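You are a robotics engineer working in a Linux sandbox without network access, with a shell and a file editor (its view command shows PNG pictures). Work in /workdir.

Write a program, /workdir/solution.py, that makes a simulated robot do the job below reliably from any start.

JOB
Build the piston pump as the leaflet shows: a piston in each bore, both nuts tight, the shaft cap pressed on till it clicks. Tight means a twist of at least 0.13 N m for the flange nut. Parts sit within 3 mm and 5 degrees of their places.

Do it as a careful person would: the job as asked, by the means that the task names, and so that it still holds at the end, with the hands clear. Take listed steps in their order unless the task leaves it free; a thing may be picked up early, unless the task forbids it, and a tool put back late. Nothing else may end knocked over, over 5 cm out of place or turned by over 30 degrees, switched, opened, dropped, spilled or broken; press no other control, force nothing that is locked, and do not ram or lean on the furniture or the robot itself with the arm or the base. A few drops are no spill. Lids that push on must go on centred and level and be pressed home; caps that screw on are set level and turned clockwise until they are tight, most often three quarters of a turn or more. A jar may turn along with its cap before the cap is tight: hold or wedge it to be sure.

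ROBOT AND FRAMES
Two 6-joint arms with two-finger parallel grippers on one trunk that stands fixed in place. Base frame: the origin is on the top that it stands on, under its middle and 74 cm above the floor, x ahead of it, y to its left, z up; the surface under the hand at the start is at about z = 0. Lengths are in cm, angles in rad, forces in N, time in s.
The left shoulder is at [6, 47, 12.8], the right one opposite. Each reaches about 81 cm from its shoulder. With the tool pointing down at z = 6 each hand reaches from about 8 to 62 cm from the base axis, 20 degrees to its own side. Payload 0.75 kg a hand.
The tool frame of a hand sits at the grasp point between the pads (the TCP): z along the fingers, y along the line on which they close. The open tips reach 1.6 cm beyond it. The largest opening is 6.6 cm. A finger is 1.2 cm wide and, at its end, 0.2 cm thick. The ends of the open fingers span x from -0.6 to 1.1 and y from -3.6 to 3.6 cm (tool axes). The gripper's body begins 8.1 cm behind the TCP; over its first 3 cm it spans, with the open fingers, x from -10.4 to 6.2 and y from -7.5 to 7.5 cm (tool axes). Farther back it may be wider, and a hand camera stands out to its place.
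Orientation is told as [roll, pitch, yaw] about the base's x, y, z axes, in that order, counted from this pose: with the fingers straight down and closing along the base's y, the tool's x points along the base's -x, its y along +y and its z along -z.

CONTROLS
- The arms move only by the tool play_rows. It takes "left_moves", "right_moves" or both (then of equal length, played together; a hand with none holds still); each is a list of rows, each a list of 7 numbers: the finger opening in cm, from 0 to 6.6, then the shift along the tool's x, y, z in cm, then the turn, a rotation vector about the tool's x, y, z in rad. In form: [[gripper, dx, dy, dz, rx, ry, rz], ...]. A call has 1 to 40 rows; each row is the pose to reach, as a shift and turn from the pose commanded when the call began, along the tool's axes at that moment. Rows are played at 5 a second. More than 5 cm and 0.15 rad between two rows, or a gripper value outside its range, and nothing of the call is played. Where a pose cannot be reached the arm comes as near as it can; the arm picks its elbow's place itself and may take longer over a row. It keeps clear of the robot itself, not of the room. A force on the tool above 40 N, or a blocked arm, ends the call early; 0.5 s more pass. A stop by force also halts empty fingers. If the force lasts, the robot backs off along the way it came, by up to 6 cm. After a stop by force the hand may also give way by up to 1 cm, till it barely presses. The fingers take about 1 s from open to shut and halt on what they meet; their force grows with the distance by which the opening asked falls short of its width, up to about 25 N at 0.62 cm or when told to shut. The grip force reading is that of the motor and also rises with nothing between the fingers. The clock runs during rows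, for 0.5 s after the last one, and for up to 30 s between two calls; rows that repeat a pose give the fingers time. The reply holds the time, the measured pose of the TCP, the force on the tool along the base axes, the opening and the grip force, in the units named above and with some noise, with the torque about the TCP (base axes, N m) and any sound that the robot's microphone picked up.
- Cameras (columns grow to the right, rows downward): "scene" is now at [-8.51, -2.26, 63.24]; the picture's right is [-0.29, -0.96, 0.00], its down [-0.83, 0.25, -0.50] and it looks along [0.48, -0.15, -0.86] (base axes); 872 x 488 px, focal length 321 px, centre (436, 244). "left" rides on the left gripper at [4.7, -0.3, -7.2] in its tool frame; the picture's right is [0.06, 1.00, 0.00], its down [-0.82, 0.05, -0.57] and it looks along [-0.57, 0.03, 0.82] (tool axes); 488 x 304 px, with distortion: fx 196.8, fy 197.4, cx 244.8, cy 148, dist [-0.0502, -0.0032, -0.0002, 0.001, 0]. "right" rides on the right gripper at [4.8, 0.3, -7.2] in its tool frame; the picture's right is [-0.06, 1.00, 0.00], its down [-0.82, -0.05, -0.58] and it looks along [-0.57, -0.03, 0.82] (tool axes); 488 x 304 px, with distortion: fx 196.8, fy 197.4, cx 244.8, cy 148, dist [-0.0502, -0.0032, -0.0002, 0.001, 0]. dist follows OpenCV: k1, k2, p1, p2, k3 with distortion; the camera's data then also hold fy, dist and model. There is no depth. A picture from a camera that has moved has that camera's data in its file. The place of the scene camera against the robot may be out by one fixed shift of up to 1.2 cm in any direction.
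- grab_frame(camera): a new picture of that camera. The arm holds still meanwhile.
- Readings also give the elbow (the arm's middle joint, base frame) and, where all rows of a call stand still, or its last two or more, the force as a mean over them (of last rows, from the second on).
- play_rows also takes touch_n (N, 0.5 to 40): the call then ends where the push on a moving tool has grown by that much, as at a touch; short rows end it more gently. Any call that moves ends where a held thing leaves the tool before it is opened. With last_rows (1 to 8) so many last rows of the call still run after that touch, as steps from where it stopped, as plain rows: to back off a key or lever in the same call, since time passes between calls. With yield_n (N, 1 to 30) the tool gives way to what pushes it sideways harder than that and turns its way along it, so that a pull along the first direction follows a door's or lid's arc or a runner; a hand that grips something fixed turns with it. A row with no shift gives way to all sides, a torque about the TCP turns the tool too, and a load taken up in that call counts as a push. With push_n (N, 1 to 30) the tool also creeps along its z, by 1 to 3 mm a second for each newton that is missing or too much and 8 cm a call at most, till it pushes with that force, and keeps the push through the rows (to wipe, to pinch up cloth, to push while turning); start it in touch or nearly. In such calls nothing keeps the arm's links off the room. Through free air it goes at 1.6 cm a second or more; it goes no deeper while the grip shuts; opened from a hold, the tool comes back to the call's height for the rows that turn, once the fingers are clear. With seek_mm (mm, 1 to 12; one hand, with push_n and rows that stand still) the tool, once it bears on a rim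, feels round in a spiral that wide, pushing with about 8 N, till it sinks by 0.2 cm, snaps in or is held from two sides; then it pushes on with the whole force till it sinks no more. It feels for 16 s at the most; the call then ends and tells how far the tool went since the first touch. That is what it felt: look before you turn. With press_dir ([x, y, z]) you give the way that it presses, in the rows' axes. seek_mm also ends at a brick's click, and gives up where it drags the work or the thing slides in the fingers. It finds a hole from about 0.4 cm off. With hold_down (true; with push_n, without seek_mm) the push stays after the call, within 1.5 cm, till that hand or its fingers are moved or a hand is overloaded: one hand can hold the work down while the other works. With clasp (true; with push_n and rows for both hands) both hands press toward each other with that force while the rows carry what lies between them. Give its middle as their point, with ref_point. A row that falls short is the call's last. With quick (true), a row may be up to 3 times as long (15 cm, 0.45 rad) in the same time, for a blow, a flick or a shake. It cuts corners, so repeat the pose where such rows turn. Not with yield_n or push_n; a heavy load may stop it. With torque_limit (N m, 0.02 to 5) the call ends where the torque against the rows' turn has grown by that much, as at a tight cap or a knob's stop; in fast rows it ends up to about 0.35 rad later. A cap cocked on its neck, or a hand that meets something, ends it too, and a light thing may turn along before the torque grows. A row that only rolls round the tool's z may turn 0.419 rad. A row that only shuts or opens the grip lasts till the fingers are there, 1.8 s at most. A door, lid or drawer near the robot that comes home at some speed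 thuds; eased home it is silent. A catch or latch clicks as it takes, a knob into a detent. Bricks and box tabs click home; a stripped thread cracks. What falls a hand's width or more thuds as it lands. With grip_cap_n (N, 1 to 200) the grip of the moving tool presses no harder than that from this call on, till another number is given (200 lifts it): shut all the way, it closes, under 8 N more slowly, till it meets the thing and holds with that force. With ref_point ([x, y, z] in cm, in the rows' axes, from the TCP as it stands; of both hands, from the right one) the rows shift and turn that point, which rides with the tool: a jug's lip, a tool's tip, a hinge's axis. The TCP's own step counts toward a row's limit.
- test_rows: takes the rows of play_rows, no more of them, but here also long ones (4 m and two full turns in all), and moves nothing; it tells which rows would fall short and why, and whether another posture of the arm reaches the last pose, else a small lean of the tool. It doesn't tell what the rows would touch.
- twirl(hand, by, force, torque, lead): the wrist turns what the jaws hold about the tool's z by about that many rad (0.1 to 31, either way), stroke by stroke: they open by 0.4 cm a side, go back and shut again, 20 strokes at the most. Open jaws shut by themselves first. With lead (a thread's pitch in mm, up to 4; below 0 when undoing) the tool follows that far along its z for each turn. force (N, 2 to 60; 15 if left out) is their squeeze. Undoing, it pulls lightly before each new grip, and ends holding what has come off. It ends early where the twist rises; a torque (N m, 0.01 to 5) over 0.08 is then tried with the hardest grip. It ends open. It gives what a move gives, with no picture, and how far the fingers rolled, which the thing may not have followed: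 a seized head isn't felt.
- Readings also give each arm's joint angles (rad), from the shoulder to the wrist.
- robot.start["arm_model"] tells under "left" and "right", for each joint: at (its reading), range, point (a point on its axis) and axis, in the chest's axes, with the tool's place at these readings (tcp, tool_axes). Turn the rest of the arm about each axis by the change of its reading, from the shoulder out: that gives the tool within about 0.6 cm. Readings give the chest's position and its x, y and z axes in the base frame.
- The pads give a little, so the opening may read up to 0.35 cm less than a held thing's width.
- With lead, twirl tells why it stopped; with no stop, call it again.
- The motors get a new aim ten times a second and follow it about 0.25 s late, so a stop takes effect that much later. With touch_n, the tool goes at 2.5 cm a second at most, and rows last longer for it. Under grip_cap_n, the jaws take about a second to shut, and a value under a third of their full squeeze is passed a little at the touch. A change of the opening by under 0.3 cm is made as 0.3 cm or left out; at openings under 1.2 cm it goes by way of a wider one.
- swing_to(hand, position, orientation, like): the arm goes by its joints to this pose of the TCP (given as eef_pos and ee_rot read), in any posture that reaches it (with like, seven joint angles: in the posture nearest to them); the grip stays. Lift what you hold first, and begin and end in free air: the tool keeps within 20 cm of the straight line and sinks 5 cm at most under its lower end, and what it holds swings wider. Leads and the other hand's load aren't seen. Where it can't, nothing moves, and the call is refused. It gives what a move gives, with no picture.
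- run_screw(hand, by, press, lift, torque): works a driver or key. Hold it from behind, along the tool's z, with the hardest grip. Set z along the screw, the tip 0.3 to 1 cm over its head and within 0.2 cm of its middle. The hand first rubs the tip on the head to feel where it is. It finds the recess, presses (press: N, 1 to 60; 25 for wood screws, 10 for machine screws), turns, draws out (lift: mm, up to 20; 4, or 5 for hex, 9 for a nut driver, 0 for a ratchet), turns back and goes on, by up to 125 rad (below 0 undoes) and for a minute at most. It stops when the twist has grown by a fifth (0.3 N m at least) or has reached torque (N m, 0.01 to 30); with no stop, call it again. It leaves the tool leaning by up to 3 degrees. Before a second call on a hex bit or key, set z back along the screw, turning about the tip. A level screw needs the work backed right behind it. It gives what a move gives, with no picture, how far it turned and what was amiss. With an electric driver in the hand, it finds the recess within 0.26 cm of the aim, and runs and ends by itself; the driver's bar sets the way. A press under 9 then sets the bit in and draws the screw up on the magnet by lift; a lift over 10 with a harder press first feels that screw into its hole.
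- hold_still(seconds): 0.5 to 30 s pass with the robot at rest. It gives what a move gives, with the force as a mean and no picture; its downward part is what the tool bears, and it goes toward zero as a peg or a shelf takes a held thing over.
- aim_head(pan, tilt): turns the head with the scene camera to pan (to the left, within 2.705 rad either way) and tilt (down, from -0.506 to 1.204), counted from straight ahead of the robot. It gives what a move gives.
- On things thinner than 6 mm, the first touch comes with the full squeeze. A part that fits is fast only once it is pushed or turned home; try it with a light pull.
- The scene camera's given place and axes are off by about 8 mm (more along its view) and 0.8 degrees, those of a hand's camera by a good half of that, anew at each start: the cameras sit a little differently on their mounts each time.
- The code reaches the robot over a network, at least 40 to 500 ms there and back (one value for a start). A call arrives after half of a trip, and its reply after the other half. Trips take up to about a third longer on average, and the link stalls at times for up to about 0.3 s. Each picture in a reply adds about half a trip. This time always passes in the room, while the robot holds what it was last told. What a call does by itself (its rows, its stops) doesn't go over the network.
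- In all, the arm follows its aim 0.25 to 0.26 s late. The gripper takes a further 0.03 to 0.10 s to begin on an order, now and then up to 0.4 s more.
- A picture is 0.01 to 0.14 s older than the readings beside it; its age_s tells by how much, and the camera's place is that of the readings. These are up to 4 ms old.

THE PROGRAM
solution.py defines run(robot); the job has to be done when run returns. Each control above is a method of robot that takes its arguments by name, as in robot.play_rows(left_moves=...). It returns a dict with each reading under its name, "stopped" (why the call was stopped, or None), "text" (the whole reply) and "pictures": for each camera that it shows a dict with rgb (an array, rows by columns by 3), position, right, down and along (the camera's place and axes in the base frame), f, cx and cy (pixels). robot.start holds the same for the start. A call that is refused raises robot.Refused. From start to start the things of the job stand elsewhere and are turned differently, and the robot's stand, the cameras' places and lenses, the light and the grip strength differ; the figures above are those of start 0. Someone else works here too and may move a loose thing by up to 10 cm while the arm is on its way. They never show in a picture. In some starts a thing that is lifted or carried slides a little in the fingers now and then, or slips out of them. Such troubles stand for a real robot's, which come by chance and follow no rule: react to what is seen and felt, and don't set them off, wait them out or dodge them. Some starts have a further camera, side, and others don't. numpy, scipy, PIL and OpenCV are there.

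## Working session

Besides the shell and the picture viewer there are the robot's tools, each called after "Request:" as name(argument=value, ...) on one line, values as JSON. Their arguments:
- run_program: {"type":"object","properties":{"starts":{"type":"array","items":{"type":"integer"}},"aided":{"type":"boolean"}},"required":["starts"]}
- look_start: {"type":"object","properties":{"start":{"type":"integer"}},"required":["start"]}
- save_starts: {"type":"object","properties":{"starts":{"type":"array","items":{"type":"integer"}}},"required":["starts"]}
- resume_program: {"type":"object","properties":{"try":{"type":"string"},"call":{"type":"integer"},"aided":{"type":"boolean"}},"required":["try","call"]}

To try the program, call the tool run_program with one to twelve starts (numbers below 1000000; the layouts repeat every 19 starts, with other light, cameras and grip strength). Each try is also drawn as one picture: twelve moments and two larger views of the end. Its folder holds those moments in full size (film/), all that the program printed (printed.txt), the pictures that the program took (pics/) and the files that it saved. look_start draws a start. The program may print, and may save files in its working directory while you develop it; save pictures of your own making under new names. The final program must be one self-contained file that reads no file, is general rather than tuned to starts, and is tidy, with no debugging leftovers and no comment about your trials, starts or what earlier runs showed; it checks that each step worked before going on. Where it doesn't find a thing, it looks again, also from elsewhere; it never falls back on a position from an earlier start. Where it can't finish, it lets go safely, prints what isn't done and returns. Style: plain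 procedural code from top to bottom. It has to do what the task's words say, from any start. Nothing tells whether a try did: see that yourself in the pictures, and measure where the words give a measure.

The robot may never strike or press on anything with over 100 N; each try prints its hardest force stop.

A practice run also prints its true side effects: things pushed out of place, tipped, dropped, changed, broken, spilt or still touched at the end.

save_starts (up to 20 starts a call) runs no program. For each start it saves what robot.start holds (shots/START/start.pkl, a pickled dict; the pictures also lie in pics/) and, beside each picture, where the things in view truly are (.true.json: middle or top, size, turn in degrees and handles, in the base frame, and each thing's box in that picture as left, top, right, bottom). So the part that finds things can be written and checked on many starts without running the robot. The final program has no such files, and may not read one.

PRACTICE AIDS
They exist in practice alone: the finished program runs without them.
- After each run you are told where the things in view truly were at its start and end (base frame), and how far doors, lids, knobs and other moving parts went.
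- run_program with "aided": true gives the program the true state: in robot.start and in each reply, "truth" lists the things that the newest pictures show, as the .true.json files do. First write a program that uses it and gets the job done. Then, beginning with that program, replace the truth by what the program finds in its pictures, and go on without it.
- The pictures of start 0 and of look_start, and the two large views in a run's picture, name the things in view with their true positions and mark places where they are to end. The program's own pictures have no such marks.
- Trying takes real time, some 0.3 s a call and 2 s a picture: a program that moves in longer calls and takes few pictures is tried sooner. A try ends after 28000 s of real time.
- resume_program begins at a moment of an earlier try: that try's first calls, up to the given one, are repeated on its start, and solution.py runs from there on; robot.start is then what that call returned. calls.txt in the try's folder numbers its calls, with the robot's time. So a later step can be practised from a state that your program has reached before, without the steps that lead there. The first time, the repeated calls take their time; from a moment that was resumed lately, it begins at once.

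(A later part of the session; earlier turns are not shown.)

```bash
cd /workdir/dev; ls; wc -l src/*.py; cat mk.sh; cat pw.py
```

```text
V0.pkl
V1.pkl
V2.pkl
V3.pkl
crop.py
e1.py
e2.py
e3.py
ed.py
f1.py
f2.py
h1.py
h2.py
harness.py
holds.py
ins.py
kin.py
lib.py
mc.py
mk.sh
mont.py
o1.py
o2.py
o3.py
o4.py
o5.py
o6.py
o7.py
off.py
p.json
p1.py
p10.py
p11.py
p12.py
p13.py
p14.py
p15.py
p16.py
p17.py
p18.py
p19.py
p2.py
p20.py
p3.py
p4.py
p5.py
p6.py
p7.py
p8.py
p9.py
pd.py
pw.py
q1.py
q2.py
q3.py
q4.py
q5.py
q6.py
r1.py
r2.py
r3.py
r4.py
r5.py
r6.py
r7.py
redo.py
replay.py
res.py
rot.py
s1.py
s2.py
s3.py
s4.py
src
src_v1
src_v2
src_v3
src_v4
src_v5
src_v6
src_v7
t1.py
t10.py
t11.py
t2.py
t20.py
t3.py
t4.py
t5.py
t6.py
tr.sh
und.py
x1.py
x2.py
x3.py
x4.py
xlib.py
  223 src/a_geometry.py
  309 src/b_arm.py
  241 src/c_vision.py
  202 src/d_find.py
  250 src/e_plan.py
  181 src/f_search.py
  300 src/g_work.py
  171 src/h_special.py
   53 src/i_main.py
 1930 total
#!/bin/bash
cd /workdir/dev; cat src/*.py harness.py "$@" > ../solution.py; python3 -m py_compile ../solution.py
def main(robot):
    whole(robot)
```

```bash
cd /workdir/dev; cat src/a_geometry.py
```

```text
"""Assembles the piston pump with two arms and their hand cameras.

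Every thing has an edge model. Fitting these models to the pictures feeds one Kalman filter, which holds the poses
of the things together with the errors of the arms and cameras. Lengths are in cm, angles in rad.
"""
from collections import namedtuple

import cv2
import numpy as np
from scipy.spatial.transform import Rotation

HANDS = ('left', 'right')
ARMS = {}
BODIES = {}
STATE = {}
TURN = 2 * np.pi
inv = np.linalg.inv
norm = np.linalg.norm


class Mishap(Exception):
    """The part that it names is not where it should be, and has to be found again."""


class Stuck(Exception):
    """The job cannot go on."""


# ---------------------------------------------------------------- poses

def frame(position=(0, 0, 0), rotation=(0, 0, 0)):
    pose = np.eye(4)
    pose[:3, :3] = cv2.Rodrigues(np.array(rotation, float))[0]
    pose[:3, 3] = position
    return pose


def upright(x=0.0, y=0.0, z=0.0, yaw=0.0):
    return frame((x, y, z), (0, 0, yaw))


def raised(pose, height):
    return upright(z=height) @ pose


def twist(pose):
    return np.r_[pose[:3, 3], Rotation.from_matrix(pose[:3, :3]).as_rotvec()]


def adjoint(pose):
    turn = pose[:3, :3]
    return np.block([[turn, np.cross(pose[:3, 3], turn.T).T], [np.zeros((3, 3)), turn]])


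def moved(pose, points):
    return points @ pose[:3, :3].T + pose[:3, 3]


def yaw_of(pose):
    return np.arctan2(pose[1, 0], pose[0, 0])


def lean_of(pose):
    return np.arccos(np.clip(pose[2, 2], -1, 1))


def levelled(pose):
    return upright(*pose[:3, 3], yaw_of(pose))


def wrapped(angle, period=TURN):
    return (angle + period / 2) % period - period / 2


def polar(radius, angle):
    return radius * np.cos(angle), radius * np.sin(angle)


# ---------------------------------------------------------------- shapes
# A shape is a list of pieces: ('edge', points with tangents), ('wall', an upright cylinder whose outline depends
# on the view) and ('solid', the faces of a convex volume, which hides edges and is kept clear of).

FACES = 22


def ring(radius, z, x=0.0, y=0.0, start=0.0, end=TURN):
    count = int(np.clip(max(radius, 1.3) * (end - start) / 0.3, 6, 44))
    angle = start + (end - start) * (np.arange(count) + 0.5) / count
    cos, sin = np.cos(angle), np.sin(angle)
    return [('edge', np.c_[x + radius * cos, y + radius * sin, z + 0 * cos, -sin, cos, 0 * cos])]


def line(first, last, spacing=0.6):
    first, span = np.array(first, float), np.subtract(last, first)
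    count = int(np.clip(norm(span) / spacing, 3, 28))
    share = (np.arange(count)[:, None] + 0.5) / count
    return [('edge', np.c_[first + share * span, np.tile(span / norm(span), (count, 1))])]


def outline(corners, z):
    return [piece for k in range(len(corners)) for piece in line((*corners[k - 1], z), (*corners[k], z))]


def solid(faces):
    faces = np.array(faces, float)
    return [('solid', np.resize(faces / norm(faces[:, :3], axis=1, keepdims=True), (FACES, 4)))]


def prism(angles, reaches, bottom, top, x=0.0, y=0.0):
    cos, sin = np.cos(angles), np.sin(angles)
    return solid([*np.c_[cos, sin, 0 * cos, reaches + x * cos + y * sin], (0, 0, 1, top), (0, 0, -1, -bottom)])


def cuboid(length, width, bottom, top, x=0.0, y=0.0):
    return prism(np.arange(4) * TURN / 4, np.array([length, width, length, width]) / 2, bottom, top, x, y)


def block(length, width, bottom, top, x=0.0, y=0.0):
    corners = [(x + a * length / 2, y + b * width / 2) for a, b in ((-1, -1), (1, -1), (1, 1), (-1, 1))]
    return outline(corners, top) + cuboid(length, width, bottom, top, x, y)


def rod(radius, bottom, top, x=0.0, y=0.0):
    return [('wall', (x, y, radius, bottom, top))] + prism(np.arange(20) * TURN / 20, radius * 0.99, bottom, top, x, y)


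def disc(radius, bottom, top, x=0.0, y=0.0):
    return rod(radius, bottom, top, x, y) + ring(radius, top, x, y) + ring(radius, bottom, x, y)


def seven_holes(radius, z):
    return [piece for k in range(7) for piece in ring(radius, z, *polar(BORE_CIRCLE, k * TURN / 7))]


def flange(bottom, top):
    bend = np.arccos((4.0 - 1.6) / STUD)
    pieces = []
    for z in (bottom, top):
        for side, base in ((1, 0.0), (-1, np.pi)):
            pieces += ring(1.6, z, side * STUD, 0, base - bend, base + bend)
            pieces += ring(4.0, z, 0, 0, base + bend, base + np.pi - bend)
            for flank in (base + bend, base - bend):
                x, y = polar(1.6, flank)
                pieces += line((*polar(4.0, flank), z), (side * STUD + x, y, z))
    half = np.array([-bend, -0.8, -0.4, 0, 0.4, 0.8, bend, 1.45, 1.69])
    angles = np.r_[half, half + np.pi]
    return pieces + prism(angles, np.maximum(4.0, STUD * np.abs(np.cos(angles)) + 1.6) - 0.03, bottom, top)


def fingers(opening):
    pieces = []
    for side in (1, -1):
        y = opening / 2
        pieces += line((0.915, side * (y + 0.299), 1.4), (1.505, side * (y + 1.616), -1.6), 0.22)
        pieces += line((0.0, side * (y - 0.009), 1.628), (0.75, side * (y + 0.007), 1.66), 0.15)
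        pieces += line((-0.195, side * (y + 0.019), 1.4), (-2.318, side * (y + 0.605), -4.4), 0.22)
        pieces += solid([(0, 0, 1, 1.6), (0, 0, -1, 7.0), (1, 0, 0.197, 1.17), (-1, 0, 0.366, 0.69),
                         (0, -side, -0.101, -y - 0.18), (0, side, 0.439, y + 0.89)])
        pieces += cuboid(2.6, 2.5, -7.0, -2.6, 1.3, side * (y + 1.7))
    return pieces


STUD = 6.8
BORE_CIRCLE = 2.1
PISTON_SOCKETS = [(-6, -2), (-2, -2), (2, -2), (6, -2), (-4, 2), (0, 2), (4, 2)]
HEXAGON = [polar(0.98, (k + 0.5) * TURN / 6) for k in range(6)]
SHAPES = {
    'base': block(22, 12, 0, 1.2) + flange(1.2, 4.0) + rod(0.79, 4.0, 5.5) + ring(0.66, 5.6)
    + [piece for x in (-1, 1) for piece in rod(0.49, 4.0, 6.9, x * STUD) + ring(0.41, 7.0, x * STUD)
       + cuboid(1.5, 2.0, 1.2, 2.8, x * 2.1, -4.2) + ring(0.75, 1.3, x * 10, 5) + ring(0.75, 1.3, x * 10, -5)],
    'plate rack': block(25, 8, 0, 1.2),
    'piston rack': block(17, 8.4, 0, 1.2) + [piece for at in PISTON_SOCKETS for piece in block(2.4, 2.4, 1.2, 3, *at)],
    'shaft rack': block(16, 9, 0, 1.2) + block(3.2, 3.2, 1.2, 4, 5.5, 2.2),
    'valve plate': disc(2.88, 0, 0.6) + ring(0.91, 0.6)
    + [piece for r in (1.83, 2.36) for a in (0, np.pi) for piece in ring(r, 0.6, start=a + 0.5, end=a + 2.6)],
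    'barrel': disc(2.88, 0, 3.97) + rod(1.0, 4, 5) + ring(1.0, 5) + ring(0.87, 5) + seven_holes(0.6, 3.97),
    'collar': disc(1.49, 0, 0.9) + rod(1.25, 0.9, 1.4) + ring(1.25, 1.4) + ring(1.09, 1.4),
    'retainer': disc(2.88, 0, 0.4) + ring(1.325, 0.4) + seven_holes(0.61, 0.4),
    'piston': disc(0.79, 4.27, 4.7) + rod(0.52, 3.5, 4.27) + ring(0.48, 3.45) + disc(0.545, 0.03, 3.04),
    'shaft': rod(0.79, 0.1, 10.7) + ring(0.72, 10.78) + ring(0.75, 0.05),
    'thrust plate': disc(2.88, 0, 0.6) + ring(0.91, 0.6),
    'bearing': disc(1.74, 0, 1.1) + ring(0.87, 1.1) + ring(1.12, 1.1) + ring(1.43, 1.1),
    'housing': flange(0, 1.2) + disc(3.58, 1.2, 7.8) + disc(2.39, 7.8, 9.8) + ring(0.95, 9.8)
    + ring(0.54, 1.2, STUD) + ring(0.54, 1.2, -STUD),
    'nut': rod(1.09, 0, 0.2) + ring(1.09, 0.2) + ring(0.5, 1.4) + prism(np.arange(6) * TURN / 6, 0.84, 0, 1.4)
    + outline(HEXAGON, 1.4) + [piece for corner in HEXAGON for piece in line((*corner, 0.3), (*corner, 1.3))],
    'cap': disc(1.09, 0, 1.9),
    'leaflet': [piece for x in (-21, 21) for piece in line((x, 0, 0), (x, 15.3, 26.4), 1.5)]
    + line((-21, 0, 0.1), (21, 0, 0.1), 1.5) + line((-21, 15.3, 26.4), (21, 15.3, 26.4), 1.5)
    + solid([(1, 0, 0, 21), (-1, 0, 0, 21), (0, 0, -1, 0), (0, 0, 1, 26.5), (0, -26.4, 15.3, 0), (0, 26.5, 3.7, 511)]),
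}
RACKS = {
    'plate rack': {'valve plate': (-8.5, 0, 2.4), 'retainer': (0, 0, 2.4), 'thrust plate': (8.5, 0, 2.4)},
    'piston rack': {f'piston {k + 1}': (*at, 1.2) for k, at in enumerate(PISTON_SOCKETS)},
    'shaft rack': {'collar': (-5.5, 2.2, 1.2), 'bearing': (0, 2.0, 1.2), 'shaft': (5.5, 2.2, 1.2),
                   'nut 1': (-5.5, -2.6, 1.2), 'nut 2': (-0.5, -2.6, 1.2), 'cap': (4.5, -2.8, 1.2)},
}
# A part's width between the pads, the height at which they pinch it, how far the fingertips reach past that, the
# opening to come with, its own height, and how many turned poses of it look the same.
Part = namedtuple('Part', 'width pinch depth opening height symmetry')
ROUND = 42
PARTS = {'valve plate': Part(5.76, 0.35, 0.25, 6.6, 0.6, 2), 'barrel': Part(5.76, 3.1, 0.9, 6.6, 5.0, 7),
         'collar': Part(2.98, 0.6, 0.35, 4.0, 1.4, ROUND), 'retainer': Part(5.76, 0.2, 0.4, 6.6, 0.4, 7),
         'piston': Part(1.38, 4.48, 1.25, 3.0, 4.7, ROUND), 'shaft': Part(1.58, 7.4, 1.1, 2.8, 10.8, ROUND),
         'thrust plate': Part(5.76, 0.3, 0.4, 6.6, 0.6, ROUND), 'bearing': Part(3.48, 0.65, 0.4, 4.5, 1.1, ROUND),
         'housing': Part(4.78, 9.0, 0.8, 6.2, 9.8, 2), 'nut': Part(1.68, 0.9, 0.5, 2.8, 1.4, 6),
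         'cap': Part(2.18, 1.3, 0.7, 3.2, 1.9, ROUND)}
# How the long parts lie when they have fallen over, and where along them they are pinched then.
LYING = {'piston': (frame((-2.4, 0, 0.55), (0, 1.51, 0)), 4.45), 'shaft': (frame((-5.4, 0, 0.79), (0, TURN / 4, 0)), 7.0)}


def kind_of(name):
    return name.rstrip(' 1234567')


def part_of(name):
    return PARTS[kind_of(name)]


def pieces_of(shape, kind):
    return [data for sort, data in shape if sort == kind]
```

```bash
cd /workdir/dev; cat src/c_vision.py
```

```text
# ---------------------------------------------------------------- fitting edge models to pictures

BORDER = np.array([26, 16])
RANDOM = np.random.default_rng(0)


def shape_of(name):
    if kind_of(name) in SHAPES:
        return SHAPES[kind_of(name)]
    return fingers(ARMS[BODIES[name]['parent']]['width']) if name.endswith('fingers') else []


def solids_of(names, origin):
    """The faces of these bodies' solids, in the frame whose pose is given."""
    found = [np.zeros((0, FACES, 4))]
    for name in names:
        faces = np.array(pieces_of(shape_of(name), 'solid')).reshape(-1, FACES, 4)
        pose = inv(origin) @ pose_of(name)
        normals = faces[..., :3] @ pose[:3, :3].T
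        found.append(np.dstack([normals, faces[..., 3] + normals @ pose[:3, 3]]))
    return np.concatenate(found)


def hidden(points, eye, solids, skip, grow):
    """Which points the solids hide from the eye. Each line of sight starts a little way off its point."""
    sight = eye - points
    start = points + skip * sight / norm(sight, axis=1, keepdims=True)
    normals = solids[..., :3].reshape(-1, 3).T.astype(np.float32)
    outside = start.astype(np.float32) @ normals - (solids[..., 3].ravel() + grow).astype(np.float32)
    rate = sight.astype(np.float32) @ normals
    crossing = (-outside / np.where(np.abs(rate) < 1e-6, 1e-6, rate)).reshape(len(points), -1, FACES)
    entering = (rate <= -1e-6).reshape(crossing.shape)
    return (np.where(entering, crossing, 0).max(2, initial=0) < np.where(entering, 1, crossing).min(2, initial=1)).any(1)


def edges_of(name, eye):
    """A body's edges as points with tangents, its outlines as seen from the eye included (all in its own frame)."""
    shape = shape_of(name)
    edges = pieces_of(shape, 'edge')
    for x, y, radius, bottom, top in pieces_of(shape, 'wall'):
        facing = np.arctan2(eye[1] - y, eye[0] - x)
        spread = np.arccos(radius / max(radius, np.hypot(eye[0] - x, eye[1] - y)))
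        for angle in (facing + spread, facing - spread) if spread > 0.3 and top - bottom > 0.8 else ():
            foot = np.add((x, y), polar(radius, angle))
            edges += pieces_of(line((*foot, bottom), (*foot, top), 0.4), 'edge')
    return np.vstack(edges)


def children(name):
    return [other for other, body in BODIES.items() if body['parent'] == name]


def project(view, points):
    return points[..., :2] / np.maximum(points[..., 2:], 1.0) * view['focal'] + view['centre']


def sample(image, pixels, how=cv2.INTER_LINEAR):
    return cv2.remap(image, pixels.astype(np.float32), None, how, borderMode=cv2.BORDER_CONSTANT)


def visible_edges(view, name):
    """The edges of a body, and for a rack those of its parts, that the picture should show; and their share of all."""
    origin = pose_of(name)
    camera = inv(origin) @ pose_of(view['camera'])
    group = [name] + (children(name) if name in RACKS else [])
    edges = []
    for member in group:
        pose = inv(origin) @ pose_of(member)
        own = edges_of(member, (inv(pose) @ camera)[:3, 3])
        edges.append(np.c_[moved(pose, own[:, :3]), own[:, 3:] @ pose[:3, :3].T])
    edges = np.vstack(edges)
    if not name.endswith('fingers'):
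        edges = edges[~hidden(edges[:, :3], camera[:3, 3], solids_of(group, origin), 0.08, -0.01)]
    total = len(edges)
    points = moved(inv(camera), edges[:, :3])
    edges = edges[(points[:, 2] > 2) & (sample(view['valid'], project(view, points)[None])[0] > 0.99)]
    others = solids_of([other for other in BODIES if other not in group], origin)
    if len(edges):
        edges = edges[~hidden(edges[:, :3], camera[:3, 3], others, 0.35, 0.1)]
    return edges, len(edges) / max(total, 1)


def linearised(view, edges, pose):
    """The edges' pixels and unit normals, and how the pixels move with the body's pose."""
    points = moved(pose, edges[:, :3])
    scale = view['focal'][:, None] / points[:, 2, None, None]
    by_point = scale * np.concatenate([np.tile(np.eye(2), (len(points), 1, 1)), -points[:, :2, None] / points[:, 2:, None]], 2)
    by_shift = by_point @ pose[:3, :3]
    along = (by_shift @ edges[:, 3:, None])[..., 0]
    normals = np.c_[-along[:, 1], along[:, 0]] / (norm(along, axis=1, keepdims=True) + 1e-9)
    return project(view, points), normals, np.concatenate([by_shift, np.cross(edges[:, None, :3], by_shift)], 2)


def doubled(normals):
    return np.stack([normals[..., 0] ** 2 - normals[..., 1] ** 2, 2 * normals[..., 0] * normals[..., 1]], -1)


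def edge_field(view, blur):
    if blur not in view['fields']:
        view['fields'][blur] = cv2.GaussianBlur(view['fields'][0], (0, 0), blur)
    return view['fields'][blur]


def likely_poses(view, edges, pose, cov):
    """Samples poses from the prior and narrows them down to those whose edges fall on edges of the picture."""
    edges = edges[::1 + len(edges) // 220]
    _, normals, motion = linearised(view, edges, pose)
    stiffness = np.einsum('nki,nkj->ij', motion, motion) / len(edges)
    reach = np.sqrt(np.trace(stiffness @ cov))
    if reach < 0.8:
        return [pose]
    prior, weights = inv(cov), doubled(normals)
    trials = RANDOM.standard_normal((int(np.clip(reach * 150, 300, 2000)), 6)) @ np.linalg.cholesky(cov).T * 1.3
    blurs = [blur for blur in (4, 2.5, 1.5, 0.8) if blur < max(0.9, reach / 2.5)] + [0.8]
    for blur in blurs:
        points = edges[:, :3] + trials[:, None, :3] + np.cross(trials[:, None, 3:], edges[:, :3])
        scores = (sample(edge_field(view, blur), project(view, moved(pose, points))) * weights).mean((1, 2))
        scores -= 0.0008 * np.einsum('ki,ij,kj->k', trials, prior, trials)
        best = []
        for trial in trials[np.argsort(-scores)[:200]]:
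            gaps = np.array(best).reshape(-1, 6) - trial
            if len(best) < 16 and np.all(np.einsum('ki,ij,kj->k', gaps, stiffness, gaps) > (0.6 + blur / 2) ** 2):
                best.append(trial)
        step = np.linalg.cholesky(inv(3 * prior + 4 * stiffness / blur ** 2))
        trials = np.vstack([best, np.repeat(best, 30, 0) + RANDOM.standard_normal((len(best) * 30, 6)) @ step.T])
    return [pose] + [pose @ frame(trial[:3], trial[3:]) for trial in best[:4]]


def nearest_edges(view, pixels, normals, window):
    """How far along its normal each point finds an edge of the picture, and how clear that edge is."""
    steps = np.arange(-window - 1, window + 1.01, 0.5)
    strip = sample(view['image'], pixels[:, None] + normals[:, None] * steps[:, None], cv2.INTER_CUBIC)
    slope, steps = norm(strip[:, 2:] - strip[:, :-2], axis=2), steps[2:-2]
    before, middle, after = slope[:, :-2], slope[:, 1:-1], slope[:, 2:]
    merit = (middle >= before) * (middle > after) * np.sqrt(middle) * np.exp(-0.75 * (steps / window) ** 2)
    pick = np.arange(len(pixels)), merit.argmax(1)
    bend = np.minimum(before[pick] - 2 * middle[pick] + after[pick], -1e-6)
    offsets = steps[pick[1]] + np.clip(0.25 * (before[pick] - after[pick]) / bend, -0.25, 0.25)
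    agreement = (sample(view['fields'][0], (pixels + normals * offsets[:, None])[None])[0] * doubled(normals)).sum(1)
    return offsets, (merit[pick] > 0) * np.clip(1.6 * agreement - 0.1, 0, 1)


def refined(view, edges, pose, prior_pose, cov):
    """Pulls a pose onto the picture's edges. Gives its merit, the share of edges found, the pose and its covariance."""
    prior = inv(cov)
    worth = min(1, 50 / len(edges)) / 0.3 ** 2
    for window in (3, 2.5, 2, 2, 1.5):
        pixels, normals, motion = linearised(view, edges, pose)
        offsets, clarity = nearest_edges(view, pixels, normals, window)
        slopes = np.einsum('nk,nki->ni', normals, motion)
        away, step = twist(inv(prior_pose) @ pose), np.zeros(6)
        for _ in range(3):
            weights = worth * clarity / (1 + ((offsets - slopes @ step) / (0.35 * window)) ** 2)
            known = prior + slopes.T @ (slopes * weights[:, None])
            step = np.linalg.solve(known, slopes.T @ (weights * offsets) - prior @ away)
        pose = pose @ frame(step[:3], step[3:])
    support = np.mean(clarity * np.exp(-((offsets - slopes @ step) / 0.9) ** 2))
    return support - 0.002 * (away + step) @ prior @ (away + step), support, pose, inv(known)


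def best_fit(view, name, search=None):
    """Fits one body. The search for it spans the filter's doubt, or at most the given one."""
    edges, share = visible_edges(view, name)
    if len(edges) < 12:
        return {'merit': 0.0, 'support': 0.0, 'share': 0.0}
    pose, _, cov = relative(name, view['camera'])
    span = cov if search is None else inv(inv(cov) + np.diag(np.array(search) ** -2.0))
    fits = [refined(view, edges, guess, pose, cov) for guess in likely_poses(view, edges, pose, span)]
    return dict(zip(('merit', 'support', 'pose', 'cov'), max(fits, key=lambda found: found[0])), share=share, count=len(edges))


def fit(view, name, least=0.45, search=None):
    """Fits one body and, if enough of its edges are there, takes the result into the filter."""
    found = best_fit(view, name, search)
    if found['merit'] >= least:
        take_in(name, view['camera'], found['pose'], found['cov'])
    return found['merit'] >= least


def evidence(view):
    """How far a picture bears out the whole scene: edges that are there count for it, and missing ones against it."""
    total = 0
    for name, body in BODIES.items():
        known = kind_of(name) in SHAPES and name != 'leaflet' and body['parent'] not in RACKS
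        edges = visible_edges(view, name)[0] if known else []
        if len(edges):
            pixels, normals, _ = linearised(view, edges, inv(pose_of(view['camera'])) @ pose_of(name))
            offsets, clarity = nearest_edges(view, pixels, normals, 1.5)
            total += np.sum(clarity * np.exp(-(offsets / 0.9) ** 2) - 0.3)
    return total


def evidence_with(view, name, found):
    """The evidence with a body at a fitted pose. A body gains nothing here by borrowing the edges of another."""
    body = BODIES[name]
    pose, body['pose'] = body['pose'], inv(pose_of(body['parent'])) @ pose_of(view['camera']) @ found['pose']
    total, body['pose'] = evidence(view), pose
    return total


def track(view, name, *shifts):
    """Fits a body that may have shifted in one of these ways. It has, if that explains the picture clearly better."""
    found, cov = best_fit(view, name), STATE['cov']
    kept = cov
    for shift in shifts:
        STATE['cov'] = cov.copy()
        loosen(name, shift)
        shifted = best_fit(view, name)
        if shifted['merit'] > max(found['merit'] + 0.07, 0.45):
            if evidence_with(view, name, shifted) > evidence_with(view, name, found) + 0.08 * found['count']:
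                found, kept = shifted, STATE['cov']
    STATE['cov'] = kept
    if found['merit'] >= 0.4:
        take_in(name, view['camera'], found['pose'], found['cov'])
    return found['merit'] >= 0.4


def view_of(hand, picture):
    """Undistorts a hand camera's picture and works out its edge directions."""
    axes = Rotation.from_matrix(np.transpose([picture['right'], picture['down'], picture['along']])).as_rotvec()
    ARMS[hand]['q'] = joints_for(hand, frame(picture['position'] - ARMS[hand]['camera shift'], axes) @ inv(MOUNTS[hand]))
    lens = np.array([[picture['f'], 0, picture['cx']], [0, picture.get('fy', picture['f']), picture['cy']], [0, 0, 1]])
    pinhole = lens.copy()
    pinhole[:2, 2] += BORDER
    rgb = np.asarray(picture['rgb'], np.float32)
    size = tuple((rgb.shape[1::-1] + 2 * BORDER).tolist())
    source = cv2.initUndistortRectifyMap(lens, np.array(picture.get('dist', np.zeros(5))), None, pinhole, size, cv2.CV_32FC2)[0]
    valid = cv2.erode(sample(np.ones(rgb.shape[:2], np.float32), source), np.ones((7, 7)))
    image = cv2.GaussianBlur(cv2.remap(rgb, source, None, cv2.INTER_CUBIC, borderMode=cv2.BORDER_REPLICATE), (0, 0), 0.55)
    evened = 255 * (np.maximum(cv2.GaussianBlur(image, (0, 0), 0.5) + 12, 0) / 255) ** 0.7
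    across, down = cv2.Sobel(evened, -1, 1, 0) / 8, cv2.Sobel(evened, -1, 0, 1) / 8
    field = np.dstack([(across ** 2 - down ** 2).sum(2), (2 * across * down).sum(2)])
    field *= (valid / ((across ** 2 + down ** 2).sum(2) + 6.0 ** 2))[..., None]
    return {'hand': hand, 'camera': hand + ' camera', 'q': ARMS[hand]['q'], 'image': image, 'valid': valid,
            'fields': {0: field}, 'focal': np.diag(pinhole)[:2], 'centre': pinhole[:2, 2]}


def look(hand):
    return view_of(hand, STATE['robot'].grab_frame(camera=hand)['pictures'][hand])
```

```bash
cd /workdir/dev; cat src/f_search.py
```

```text
# ---------------------------------------------------------------- looking round

# Places to look from: distance from the shoulder, and angle toward the middle.
LOOKOUTS = ((24, 15), (24, 55), (24, 90), (40, 62), (42, 38), (42, 14))
MORE_LOOKOUTS = ((38, 85), (30, 115), (30, -20), (52, 55), (54, 25))
HIGH = 36


def lookout(hand, distance, degrees):
    shoulder = ARMS[hand]['shoulder']
    heading = -np.sign(shoulder[1]) * np.radians(degrees)
    position = (*shoulder[:2] + polar(min(distance, 42), heading), HIGH)
    return tool_pose(position, heading, np.clip((distance - 30) / 45, 0, 0.55))


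def look_at(point, height, turn=0.0):
    """Takes a picture of a place from about this high over it, with the hand that has the better view."""
    solids, points, choices = obstacles(), hull_points(OPEN), []
    for hand in HANDS:
        heading = bearing_from(hand, point) + turn
        for back, tilt, more in grid(np.arange(-3, 37, 3), TILTS, (0, 8)):
            tool = tool_pose(point + (*polar(-back, heading), height + more), heading, tilt)
            _, down, ahead = moved(inv(tool @ MOUNTS[hand]), point)
            cost = 0.1 * np.hypot(down, ahead) + 4 * abs(np.arctan2(down, ahead) + 0.2) + tilt + 0.4 * (hand != STATE['busy'])
            if not choices or cost < min(choices, key=lambda choice: choice[0])[0]:
                choices.append((cost + awkwardness(hand, tool, 0, points, solids), hand, tool))
    _, hand, tool = min(choices, key=lambda choice: choice[0])
    ARMS[hand]['opening'] = OPEN
    travel(hand, tool)
    return look(hand)


def views_of_leads(names, tried):
    """Closer pictures of the places where something like these things was seen, while the things are missing."""
    while True:
        leads = [(merit, name, *point) for merit, name, point in STATE['leads']
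                 if name in names and name not in BODIES and not is_near(point, tried, 5) and not is_taken(point, name)]
        if not leads or len(tried) > 11:
            return
        _, name, *point = max(leads)
        tried.append(np.array(point))
        yield look_at(tried[-1], 24 if name in PAINTED else 16)


def views_round(point, names):
    """Pictures of a place and its surroundings, and then of all the table."""
    tried = []
    for offset in ((0, 0), (9, 0), (-9, 0), (0, 12), (0, -12)) if point is not None else ():
        yield look_at(point * (1, 1, 0) + (*offset, 0), 24)
        yield from views_of_leads(names, tried)
    for hand in sorted(HANDS, key=lambda hand: hand != STATE['busy']):
        for place in MORE_LOOKOUTS + LOOKOUTS:
            yield from views_of_leads(names, tried)
            travel(hand, lookout(hand, *place))
            yield look(hand)


def fallen_guesses(view, name, resting):
    """Where on the table a part may lie that rests in this way, judged by the edges that it shows from above."""
    eye = moved(inv(resting), np.array([0, 0, 50]))
    edges = edges_of(name, eye)
    edges = edges[~hidden(edges[:, :3], eye, np.array(pieces_of(shape_of(name), 'solid')), 0.08, -0.01)]
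    edges = np.c_[moved(resting, edges[:, :3]), edges[:, 3:] @ resting[:3, :3].T][::1 + len(edges) // 45]
    busy = cv2.blur((norm(view['fields'][0], axis=2) > 0.5).astype(np.float32), (15, 15))[::2, ::2] > 0.15
    points = on_plane(view, 2 * np.argwhere(busy)[:, ::-1], 0.6)
    eye = pose_of(view['camera'])[:3, 3]
    points = points[in_work_area(points) & (norm(points - eye, axis=1) < 55)]
    points = points[~hidden(points + (0, 0, 0.7), eye, obstacles()[1:], 0, 0)] if len(points) else points
    turns = np.arange(0, TURN, TURN / 28) if is_lying(resting) else [0]
    spots = np.array([(x, y, 0, yaw) for x, y, _ in points for yaw in turns]).reshape(-1, 4)
    scores = np.concatenate([[]] + [agreement(view, edges, spots[k:k + 8000], 1.0) for k in range(0, len(spots), 8000)])
    guesses = []
    while len(guesses) < 12 and scores.max(initial=0) > 0.2:
        spot = spots[scores.argmax()]
        scores[norm(spots[:, :2] - spot[:2], axis=1) < 2] = 0
        flips = (0, np.pi) if is_lying(resting) else np.arange(0, TURN / part_of(name).symmetry, 0.2)
        guesses += [upright(*spot[:3], spot[3] + flip) @ resting for flip in flips]
    return guesses


def enter_fallen(name, pose):
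    """Enters a part that lies on the table or on something low."""
    middle = moved(pose, np.array([0, 0, part_of(name).height / 2]))
    place_body(name, None, pose, np.full(6, 1e-3))
    loosen(name, about(inv(pose) @ upright(*middle), (0.5, 0.5, 0.15, 0.03, 0.03, 0.12)))


def choose_place(view, name, places, least):
    """Enters a part that is missing at the likeliest of some places, if the picture shows it at any of them."""
    best, bar = None, evidence(view) + 7
    for place, *arguments in places:
        place(name, *arguments)
        found = best_fit(view, name)
        if found['merit'] > least and found['share'] > 0.25:
            score = evidence_with(view, name, found)
            if score > bar:
                best, bar = (place, arguments, found), score + 2
        drop_body(name)
    if best:
        place, arguments, found = best
        place(name, *arguments)
        take_in(name, view['camera'], found['pose'], found['cov'])
    return best is not None


def hunt(view, name, tried):
    """Looks for a part that has fallen, and makes sure of it from close by and from two sides."""
    resting = [np.eye(4)] if kind_of(name) not in LYING else [LYING[kind_of(name)][0]]
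    guesses = [pose for rest in resting for pose in fallen_guesses(view, name, rest)]
    if not choose_place(view, name, [(enter_fallen, pose) for pose in guesses if not is_near(pose[:3, 3], tried, 2.5)], 0.45):
        return False
    tried.append(pose_of(name)[:3, 3])
    for turn in (0, 0.8):
        pose = pose_of(name)
        view = look_at(pose[:3, 3], 11, turn)
        drop_body(name)
        survey(view)
        if not choose_place(view, name, [(enter_fallen, pose)], 0.48):
            return False
    return True


def find_on_seat(view, name, seat):
    """Looks for a part on the way into its seat, at any height. Near the top it may lean."""
    if name in BODIES:
        lose(name)
    refit_round(view, seat)
    top = seat.gate - 0.3
    places = [(place_body, seat.carrier, raised(seat.pose, height), GUIDED if seat.release and height < top or not height else PERCHED)
              for height in np.linspace(0, top, 1 + int(np.ceil(top)))]
    return choose_place(view, name, places, 0.42)


def rack_of(name):
    return next((rack for rack, parts in RACKS.items() if name in parts), None)


def find(name, seat=None):
    """Finds a thing that is missing: one that was not seen yet, was moved, or has fallen."""
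    rack, last, tried = rack_of(name), STATE['last_seen'].get(name), []
    if seat and last is not None and is_near(last, [seat_pose(seat)[:3, 3]], 5):
        top = seat_pose(seat)[:3, 3] + (0, 0, part_of(name).height)
        if any(find_on_seat(look_at(top, seat.gate + 4, turn), name, seat) for turn in (0, 0.8)):
            return
    for view in views_round(last, (name, rack)):
        survey(view)
        if name in BODIES:
            return
        if rack in BODIES and choose_place(view, name, [(place_body, rack, frame(RACKS[rack][name]), IN_RACK)], 0.55):
            return
        if (rack in BODIES or name not in (*STATE['stock'], *PAINTED)) and hunt(view, name, tried):
            STATE['stock'].discard(name)
            return
    raise Stuck(f'the {name} was not found')


def look_round():
    """Finds the base, the racks, the loose parts and the leaflet."""
    views = []
    for hand in HANDS:
        fit(view_of(hand, STATE['robot'].start['pictures'][hand]), hand + ' fingers')
        start = pose_of(hand)
        rising = [within_reach(hand, raised(start, height)) for height in np.linspace(0, max(1, HIGH - start[2, 3]), 6)[1:]]
        follow(hand, timed(hand, through([ARMS[hand]['q'], *rising, motor_angles(hand, lookout(hand, 26, 0))]), 3.0))
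        get_in_step(hand)
    for hand in HANDS:
        for place in LOOKOUTS:
            follow(hand, timed(hand, through([ARMS[hand]['q'], motor_angles(hand, lookout(hand, *place))]), 3.0))
            views.append(look(hand))
            survey(views[-1])
        follow(hand, timed(hand, through([ARMS[hand]['q'], motor_angles(hand, lookout(hand, 26, 0))]), 3.0))
    if 'base' not in BODIES:
        find('base')
        views.append(look_at(pose_of('base')[:3, 3], 30))
    face_base(views)
    find_leaflet(views)
    for name in LANDMARKS:
        if name not in BODIES:
            find(name)
```

```bash
cd /workdir/dev; cat src/b_arm.py
```

```text
# ---------------------------------------------------------------- arm geometry

LOWEST = np.array([-2.95, -1.70, 0.10, -2.95, 0.15, -2.92])
HIGHEST = np.array([2.95, 1.17, 3.00, 2.95, 2.15, 2.92])
POINTING_DOWN = np.diag([-1.0, 1.0, -1.0, 1.0])


def about_y(angle):
    cos, sin = np.cos(angle), np.sin(angle)
    return np.array([[cos, 0, sin], [0, 1, 0], [-sin, 0, cos]])


def about_z(angle):
    cos, sin = np.cos(angle), np.sin(angle)
    return np.array([[cos, -sin, 0], [sin, cos, 0], [0, 0, 1]])


def links(hand, q):
    """The tool's pose at these joint angles, with a point on each joint's axis and the axes."""
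    upper = about_z(q[0]) @ about_y(q[1])
    fore = upper @ about_y(q[2]) @ about_z(q[3])
    tool = np.eye(4)
    tool[:3, :3] = fore @ about_y(q[4]) @ about_z(q[5])
    shoulder = ARMS[hand]['shoulder']
    elbow = shoulder + upper @ (6, 0, 30)
    wrist = elbow + 30 * fore[:, 2]
    tool[:3, 3] = wrist + 20 * tool[:3, 2]
    return (tool, np.array([shoulder, shoulder, elbow, wrist, wrist, wrist]),
            np.array([(0, 0, 1), upper[:, 1], upper[:, 1], fore[:, 2], fore[:, 1], tool[:3, 2]]))


def joints_for(hand, tool):
    wrist = tool[:3, 3] - 20 * tool[:3, 2] - ARMS[hand]['shoulder']
    upper, crank = np.hypot(6, 30), np.arctan2(6, 30)
    bend = np.arccos(np.clip((wrist @ wrist - upper ** 2 - 900) / (60 * upper), -1, 1))
    waist = np.arctan2(wrist[1], wrist[0])
    rise = np.arctan2(np.hypot(*wrist[:2]), wrist[2]) - np.arctan2(30 * np.sin(bend), upper + 30 * np.cos(bend))
    rest = (about_z(waist) @ about_y(rise + bend)).T @ tool[:3, :3]
    return np.array([waist, rise - crank, bend + crank, np.arctan2(rest[1, 2], rest[0, 2]),
                     np.arccos(np.clip(rest[2, 2], -1, 1)), np.arctan2(rest[2, 1], -rest[2, 0])])


def in_range(q, margin=0.0):
    return bool(np.all(q > LOWEST + margin) and np.all(q < HIGHEST - margin) and q[2] > 0.45 + margin)


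def error_terms(q):
    """How the eight error parameters (six offsets, and the sag of shoulder and elbow) show in the joints."""
    terms = np.eye(6, 8)
    terms[2, 7] = np.sin(q[1] + q[2]) - 0.8
    terms[1, 6] = np.sin(q[1] + 0.2) + 0.6 * terms[2, 7] - 0.4
    return terms


def true_tool(hand, q):
    """Where the tool truly is when the motors read q."""
    arm = ARMS[hand]
    tool = links(hand, q + error_terms(q) @ arm['errors'][:8])[0]
    return frame(arm['errors'][8:11]) @ tool @ frame(arm['errors'][11:14], arm['errors'][14:])


def motor_angles(hand, tool):
    """What the motors must read for the tool to be truly at this pose."""
    errors = ARMS[hand]['errors']
    q = joints_for(hand, frame(-errors[8:11]) @ tool @ inv(frame(errors[11:14], errors[14:])))
    return q - error_terms(q) @ errors[:8]


def tool_pose(position, heading, tilt=0.0):
    """The tool at a position, its camera looking along the heading, its fingers tilted that way from straight down."""
    return upright(*position, heading) @ frame(rotation=(0, -tilt, 0)) @ POINTING_DOWN


def bearing_from(hand, point):
    shoulder = ARMS[hand]['shoulder']
    return np.arctan2(point[1] - shoulder[1], point[0] - shoulder[0])


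def range_from(hand, point):
    return norm(point[:2] - ARMS[hand]['shoulder'][:2])


# ---------------------------------------------------------------- the filter

SLOT = 6
DRIFT = np.array([0.06, 0.06, 0.06, 0.003, 0.003, 0.003])
ARM_DOUBT = np.r_[0.015, 0.015, 0.015, 0.03, 0.03, 0.03, 0.008, 0.008, 0.6, 0.6, 0.6, DRIFT]
MOUNT_DOUBT = (0.3, 0.3, 0.55, 0.006, 0.006, 0.006)
MOUNTS = {'left': frame((4.76, -0.28, -7.15), (-0.4898, -0.4619, 1.4594)),
          'right': frame((4.76, 0.29, -7.15), (-0.4686, -0.4981, 1.5740))}


def new_slot(size):
    used = len(STATE['cov'])
    STATE['cov'] = np.pad(STATE['cov'], (0, size))
    return slice(used, used + size)


def forget(slot, doubt):
    STATE['cov'][slot, :] = 0
    STATE['cov'][:, slot] = 0
    STATE['cov'][slot, slot] = np.diag(np.square(doubt))


def about(pose, doubt):
    """A doubt that is given in a frame which is placed relative to a body."""
    return adjoint(pose) * doubt


def loosen(name, doubt):
    slot, spread = BODIES[name]['slot'], np.diag(doubt) if np.ndim(doubt) == 1 else doubt
    STATE['cov'][slot, slot] += spread @ spread.T


def place_body(name, parent, pose, doubt):
    """Enters a body, or enters it anew, at a pose relative to its parent: another body, a hand or the room (None)."""
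    slot = BODIES[name]['slot'] if name in BODIES else STATE['spare'].pop() if STATE['spare'] else new_slot(SLOT)
    BODIES[name] = {'parent': parent, 'pose': pose, 'slot': slot}
    forget(slot, doubt)


def pose_of(name):
    if name is None:
        return np.eye(4)
    if name in ARMS:
        return true_tool(name, ARMS[name]['q'])
    return pose_of(BODIES[name]['parent']) @ BODIES[name]['pose']


def sensitivity(name):
    """How a body's pose in the room changes with the filter's state."""
    if name is None:
        return np.zeros((6, len(STATE['cov'])))
    if name in BODIES:
        result = sensitivity(BODIES[name]['parent'])
        result[:, BODIES[name]['slot']] += adjoint(pose_of(name))
        return result
    arm = ARMS[name]
    terms = error_terms(arm['q'])
    _, points, axes = links(name, arm['q'] + terms @ arm['errors'][:8])
    result = sensitivity(None)
    result[:, arm['slot']] = np.c_[np.c_[np.cross(points, axes), axes].T @ terms, np.eye(6, 3), adjoint(pose_of(name))]
    return result


def relative(name, other):
    """A body's pose as seen from another, how that changes with the state, and its covariance."""
    pose = pose_of(name)
    change = adjoint(inv(pose)) @ (sensitivity(name) - sensitivity(other))
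    return inv(pose_of(other)) @ pose, change, change @ STATE['cov'] @ change.T + 1e-9 * np.eye(6)


def take_in(name, other, pose, cov):
    """Updates the filter with a better pose and covariance of one body relative to another."""
    _, change, prior = relative(name, other)
    gain = STATE['cov'] @ change.T @ inv(prior)
    for _ in range(3):
        step = gain @ twist(inv(pose_of(name)) @ pose_of(other) @ pose)
        for arm in ARMS.values():
            arm['errors'] = arm['errors'] + step[arm['slot']]
        for body in BODIES.values():
            body['pose'] = body['pose'] @ frame(step[body['slot']][:3], step[body['slot']][3:])
    result = STATE['cov'] - gain @ (prior - cov) @ gain.T
    STATE['cov'] = (result + result.T) / 2


def let_drift(hand, keep):
    """The part of an arm's error that its model does not explain fades and is renewed as the arm moves."""
    arm = ARMS[hand]
    slot = slice(arm['slot'].stop - SLOT, arm['slot'].stop)
    arm['errors'][-SLOT:] *= keep
    STATE['cov'][slot, :] *= keep
    STATE['cov'][:, slot] *= keep
    STATE['cov'][slot, slot] += np.diag((1 - keep ** 2) * DRIFT ** 2)


def read_tool(reply, hand):
    turn = Rotation.from_euler('xyz', reply[hand + '_ee_rot']).as_rotvec()
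    return frame(reply[hand + '_eef_pos'], turn) @ POINTING_DOWN


def note(reply):
    for hand, arm in ARMS.items():
        q = joints_for(hand, read_tool(reply, hand))
        let_drift(hand, np.exp(-0.002 - norm(q - arm['q']) / 0.5))
        arm['q'], arm['width'] = q, reply[hand + '_width']
    sounds = reply['text'].partition('heard:')[2]
    STATE['clicks'] += 'click' in sounds or 'snap' in sounds
    return reply


def begin(robot):
    start = robot.start
    BODIES.clear()
    STATE.update(robot=robot, cov=np.zeros((0, 0)), spare=[], clicks=0, busy=None, last_seen={}, leads=[],
                 stock={'barrel', 'housing', *(part for parts in RACKS.values() for part in parts)})
    for hand in HANDS:
        arm = ARMS[hand] = {'shoulder': np.round(np.add(start['chest position'], start['arm_model'][hand]['point'][1]), 1),
                            'errors': np.zeros(len(ARM_DOUBT)), 'slot': new_slot(len(ARM_DOUBT)), 'trims': {},
                            'width': start[hand + '_width'], 'opening': OPEN, 'held': None, 'in step': False}
        tool = read_tool(start, hand)
        arm['q'] = arm['command'] = joints_for(hand, tool)
        arm['camera shift'] = start['pictures'][hand]['position'] - (tool @ MOUNTS[hand])[:3, 3]
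        forget(arm['slot'], ARM_DOUBT)
        place_body(hand + ' camera', hand, MOUNTS[hand], MOUNT_DOUBT)
        place_body(hand + ' fingers', hand, np.eye(4), np.full(6, 1e-4))


# ---------------------------------------------------------------- moving

OPEN = 6.6
# How far a command has to lead its joint to lower or to raise the angle, and how that grows with the arm's reach.
LEAD = np.array([[-4, -32, -14, -4, -5, -4], [4, -2, 1, 4, 6, 4]]) / 1000
LEAD_PER_CM = np.array([[0, -0.85, 0, 0, 0, 0], [0, -0.4, 0, 0, 0, 0]]) / 1000
ROWS_PER_CALL = 28


def rows_through(hand, commands, openings):
    """Pairs of opening and joint command, with steps that are too long for a row split up."""
    steps, last = [], ARMS[hand]['command']
    for opening, q in zip(openings, commands):
        change = twist(inv(links(hand, last)[0]) @ links(hand, q)[0])
        longest_turn = 0.4 if np.array_equal(q[:5], last[:5]) else 0.135
        count = 1 + int(max(norm(change[:3]) / 4.5, norm(change[3:]) / longest_turn))
        steps += [(opening, between) for between in np.linspace(last, q, count + 1)[1:]]
        last = q
    return steps


def has_let_slip(hand):
    arm = ARMS[hand]
    return arm['held'] and arm['width'] < part_of(arm['held']).width - 0.7


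def send(hand, commands, openings=(), **options):
    """Plays joint commands as rows. The first rows may have openings of their own; the others have the arm's."""
    arm = ARMS[hand]
    steps = rows_through(hand, commands, [*openings] + [arm['opening']] * len(commands))
    while True:
        batch, steps = steps[:ROWS_PER_CALL], steps[ROWS_PER_CALL:]
        back = inv(links(hand, arm['command'])[0])
        rows = [[float(opening), *twist(back @ links(hand, q)[0]).tolist()] for opening, q in batch]
        reply = note(STATE['robot'].play_rows(**{hand + '_moves': rows}, **options))
        arm['command'] = arm['q'] if reply['stopped'] else batch[-1][1]
        arm['in step'] &= not reply['stopped']
        if has_let_slip(hand):
            raise Mishap(arm['held'])
        if reply['stopped'] or not steps:
            return reply


def leads(hand, q):
    """The leads that lower, hold and raise each joint's angle in this posture."""
    lower, higher = LEAD + LEAD_PER_CM * (range_from(hand, links(hand, q)[1][3]) - 35)
    return np.array([lower, (lower + higher) / 2, higher])


def follow(hand, path, trim=0.0, **options):
    """Runs through joint angles, with each command leading its joint by what friction takes in that direction."""
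    rest, way, commands = ARMS[hand]['q'], np.ones(6, int), []
    for q in path:
        going = np.abs(q - rest) > 0.0008
        way, rest = np.where(going, 2 * (q > rest), way), np.where(going, q, rest)
        commands.append(q + leads(hand, q)[way, np.arange(6)] + trim)
    return send(hand, commands, **options)


def timed(hand, path, speed):
    """Resamples a dense joint path into rows of at most that many cm, easing in and out."""
    tools = [links(hand, q)[0] for q in path]
    steps = np.array([twist(inv(a) @ b) for a, b in zip(tools, tools[1:])])
    lengths = np.maximum(norm(steps[:, :3], axis=1) / speed, norm(steps[:, 3:], axis=1) / 0.095)
    along = np.r_[0, np.cumsum(lengths + 1e-9)]
    count = int(np.ceil(along[-1] + min(1.4, along[-1] * 0.7)))
    pace = np.minimum(1, 0.45 * np.minimum(np.arange(count) + 1, np.arange(count, 0, -1)))
    marks = np.cumsum(pace) / pace.sum() * along[-1]
    return np.array([np.interp(marks, along, column) for column in np.transpose(path)]).T


def straight(hand, first, last):
    """Joint angles along a straight line between two true poses of the tool."""
    change = twist(inv(first) @ last)
    count = 2 + int(max(norm(change[:3]), norm(change[3:]) * 15))
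    return [motor_angles(hand, first @ frame(change[:3] * k, change[3:] * k)) for k in np.linspace(0, 1, count)]


def slide(hand, tool, speed=2.0):
    return follow(hand, timed(hand, straight(hand, pose_of(hand), tool), speed))


def set_grip(hand, opening):
    ARMS[hand]['opening'] = opening
    return send(hand, [ARMS[hand]['command']] * 2)


def get_in_step(hand):
    """Rows count from the commanded pose, which is known only roughly after a stop. A swing sets it exactly."""
    arm = ARMS[hand]
    q = np.clip(arm['q'], LOWEST, HIGHEST) - (0, 0.02, 0, 0, 0, 0)
    goal = links(hand, q)[0] @ POINTING_DOWN
    try:
        reply = note(STATE['robot'].swing_to(
            hand=hand, position=goal[:3, 3].tolist(), like=np.insert(q, 2, 0).tolist(),
            orientation=Rotation.from_matrix(goal[:3, :3]).as_euler('xyz').tolist()))
    except STATE['robot'].Refused:
        return
    arm['command'], arm['in step'] = arm['q'] if reply['stopped'] else q, not reply['stopped']
```

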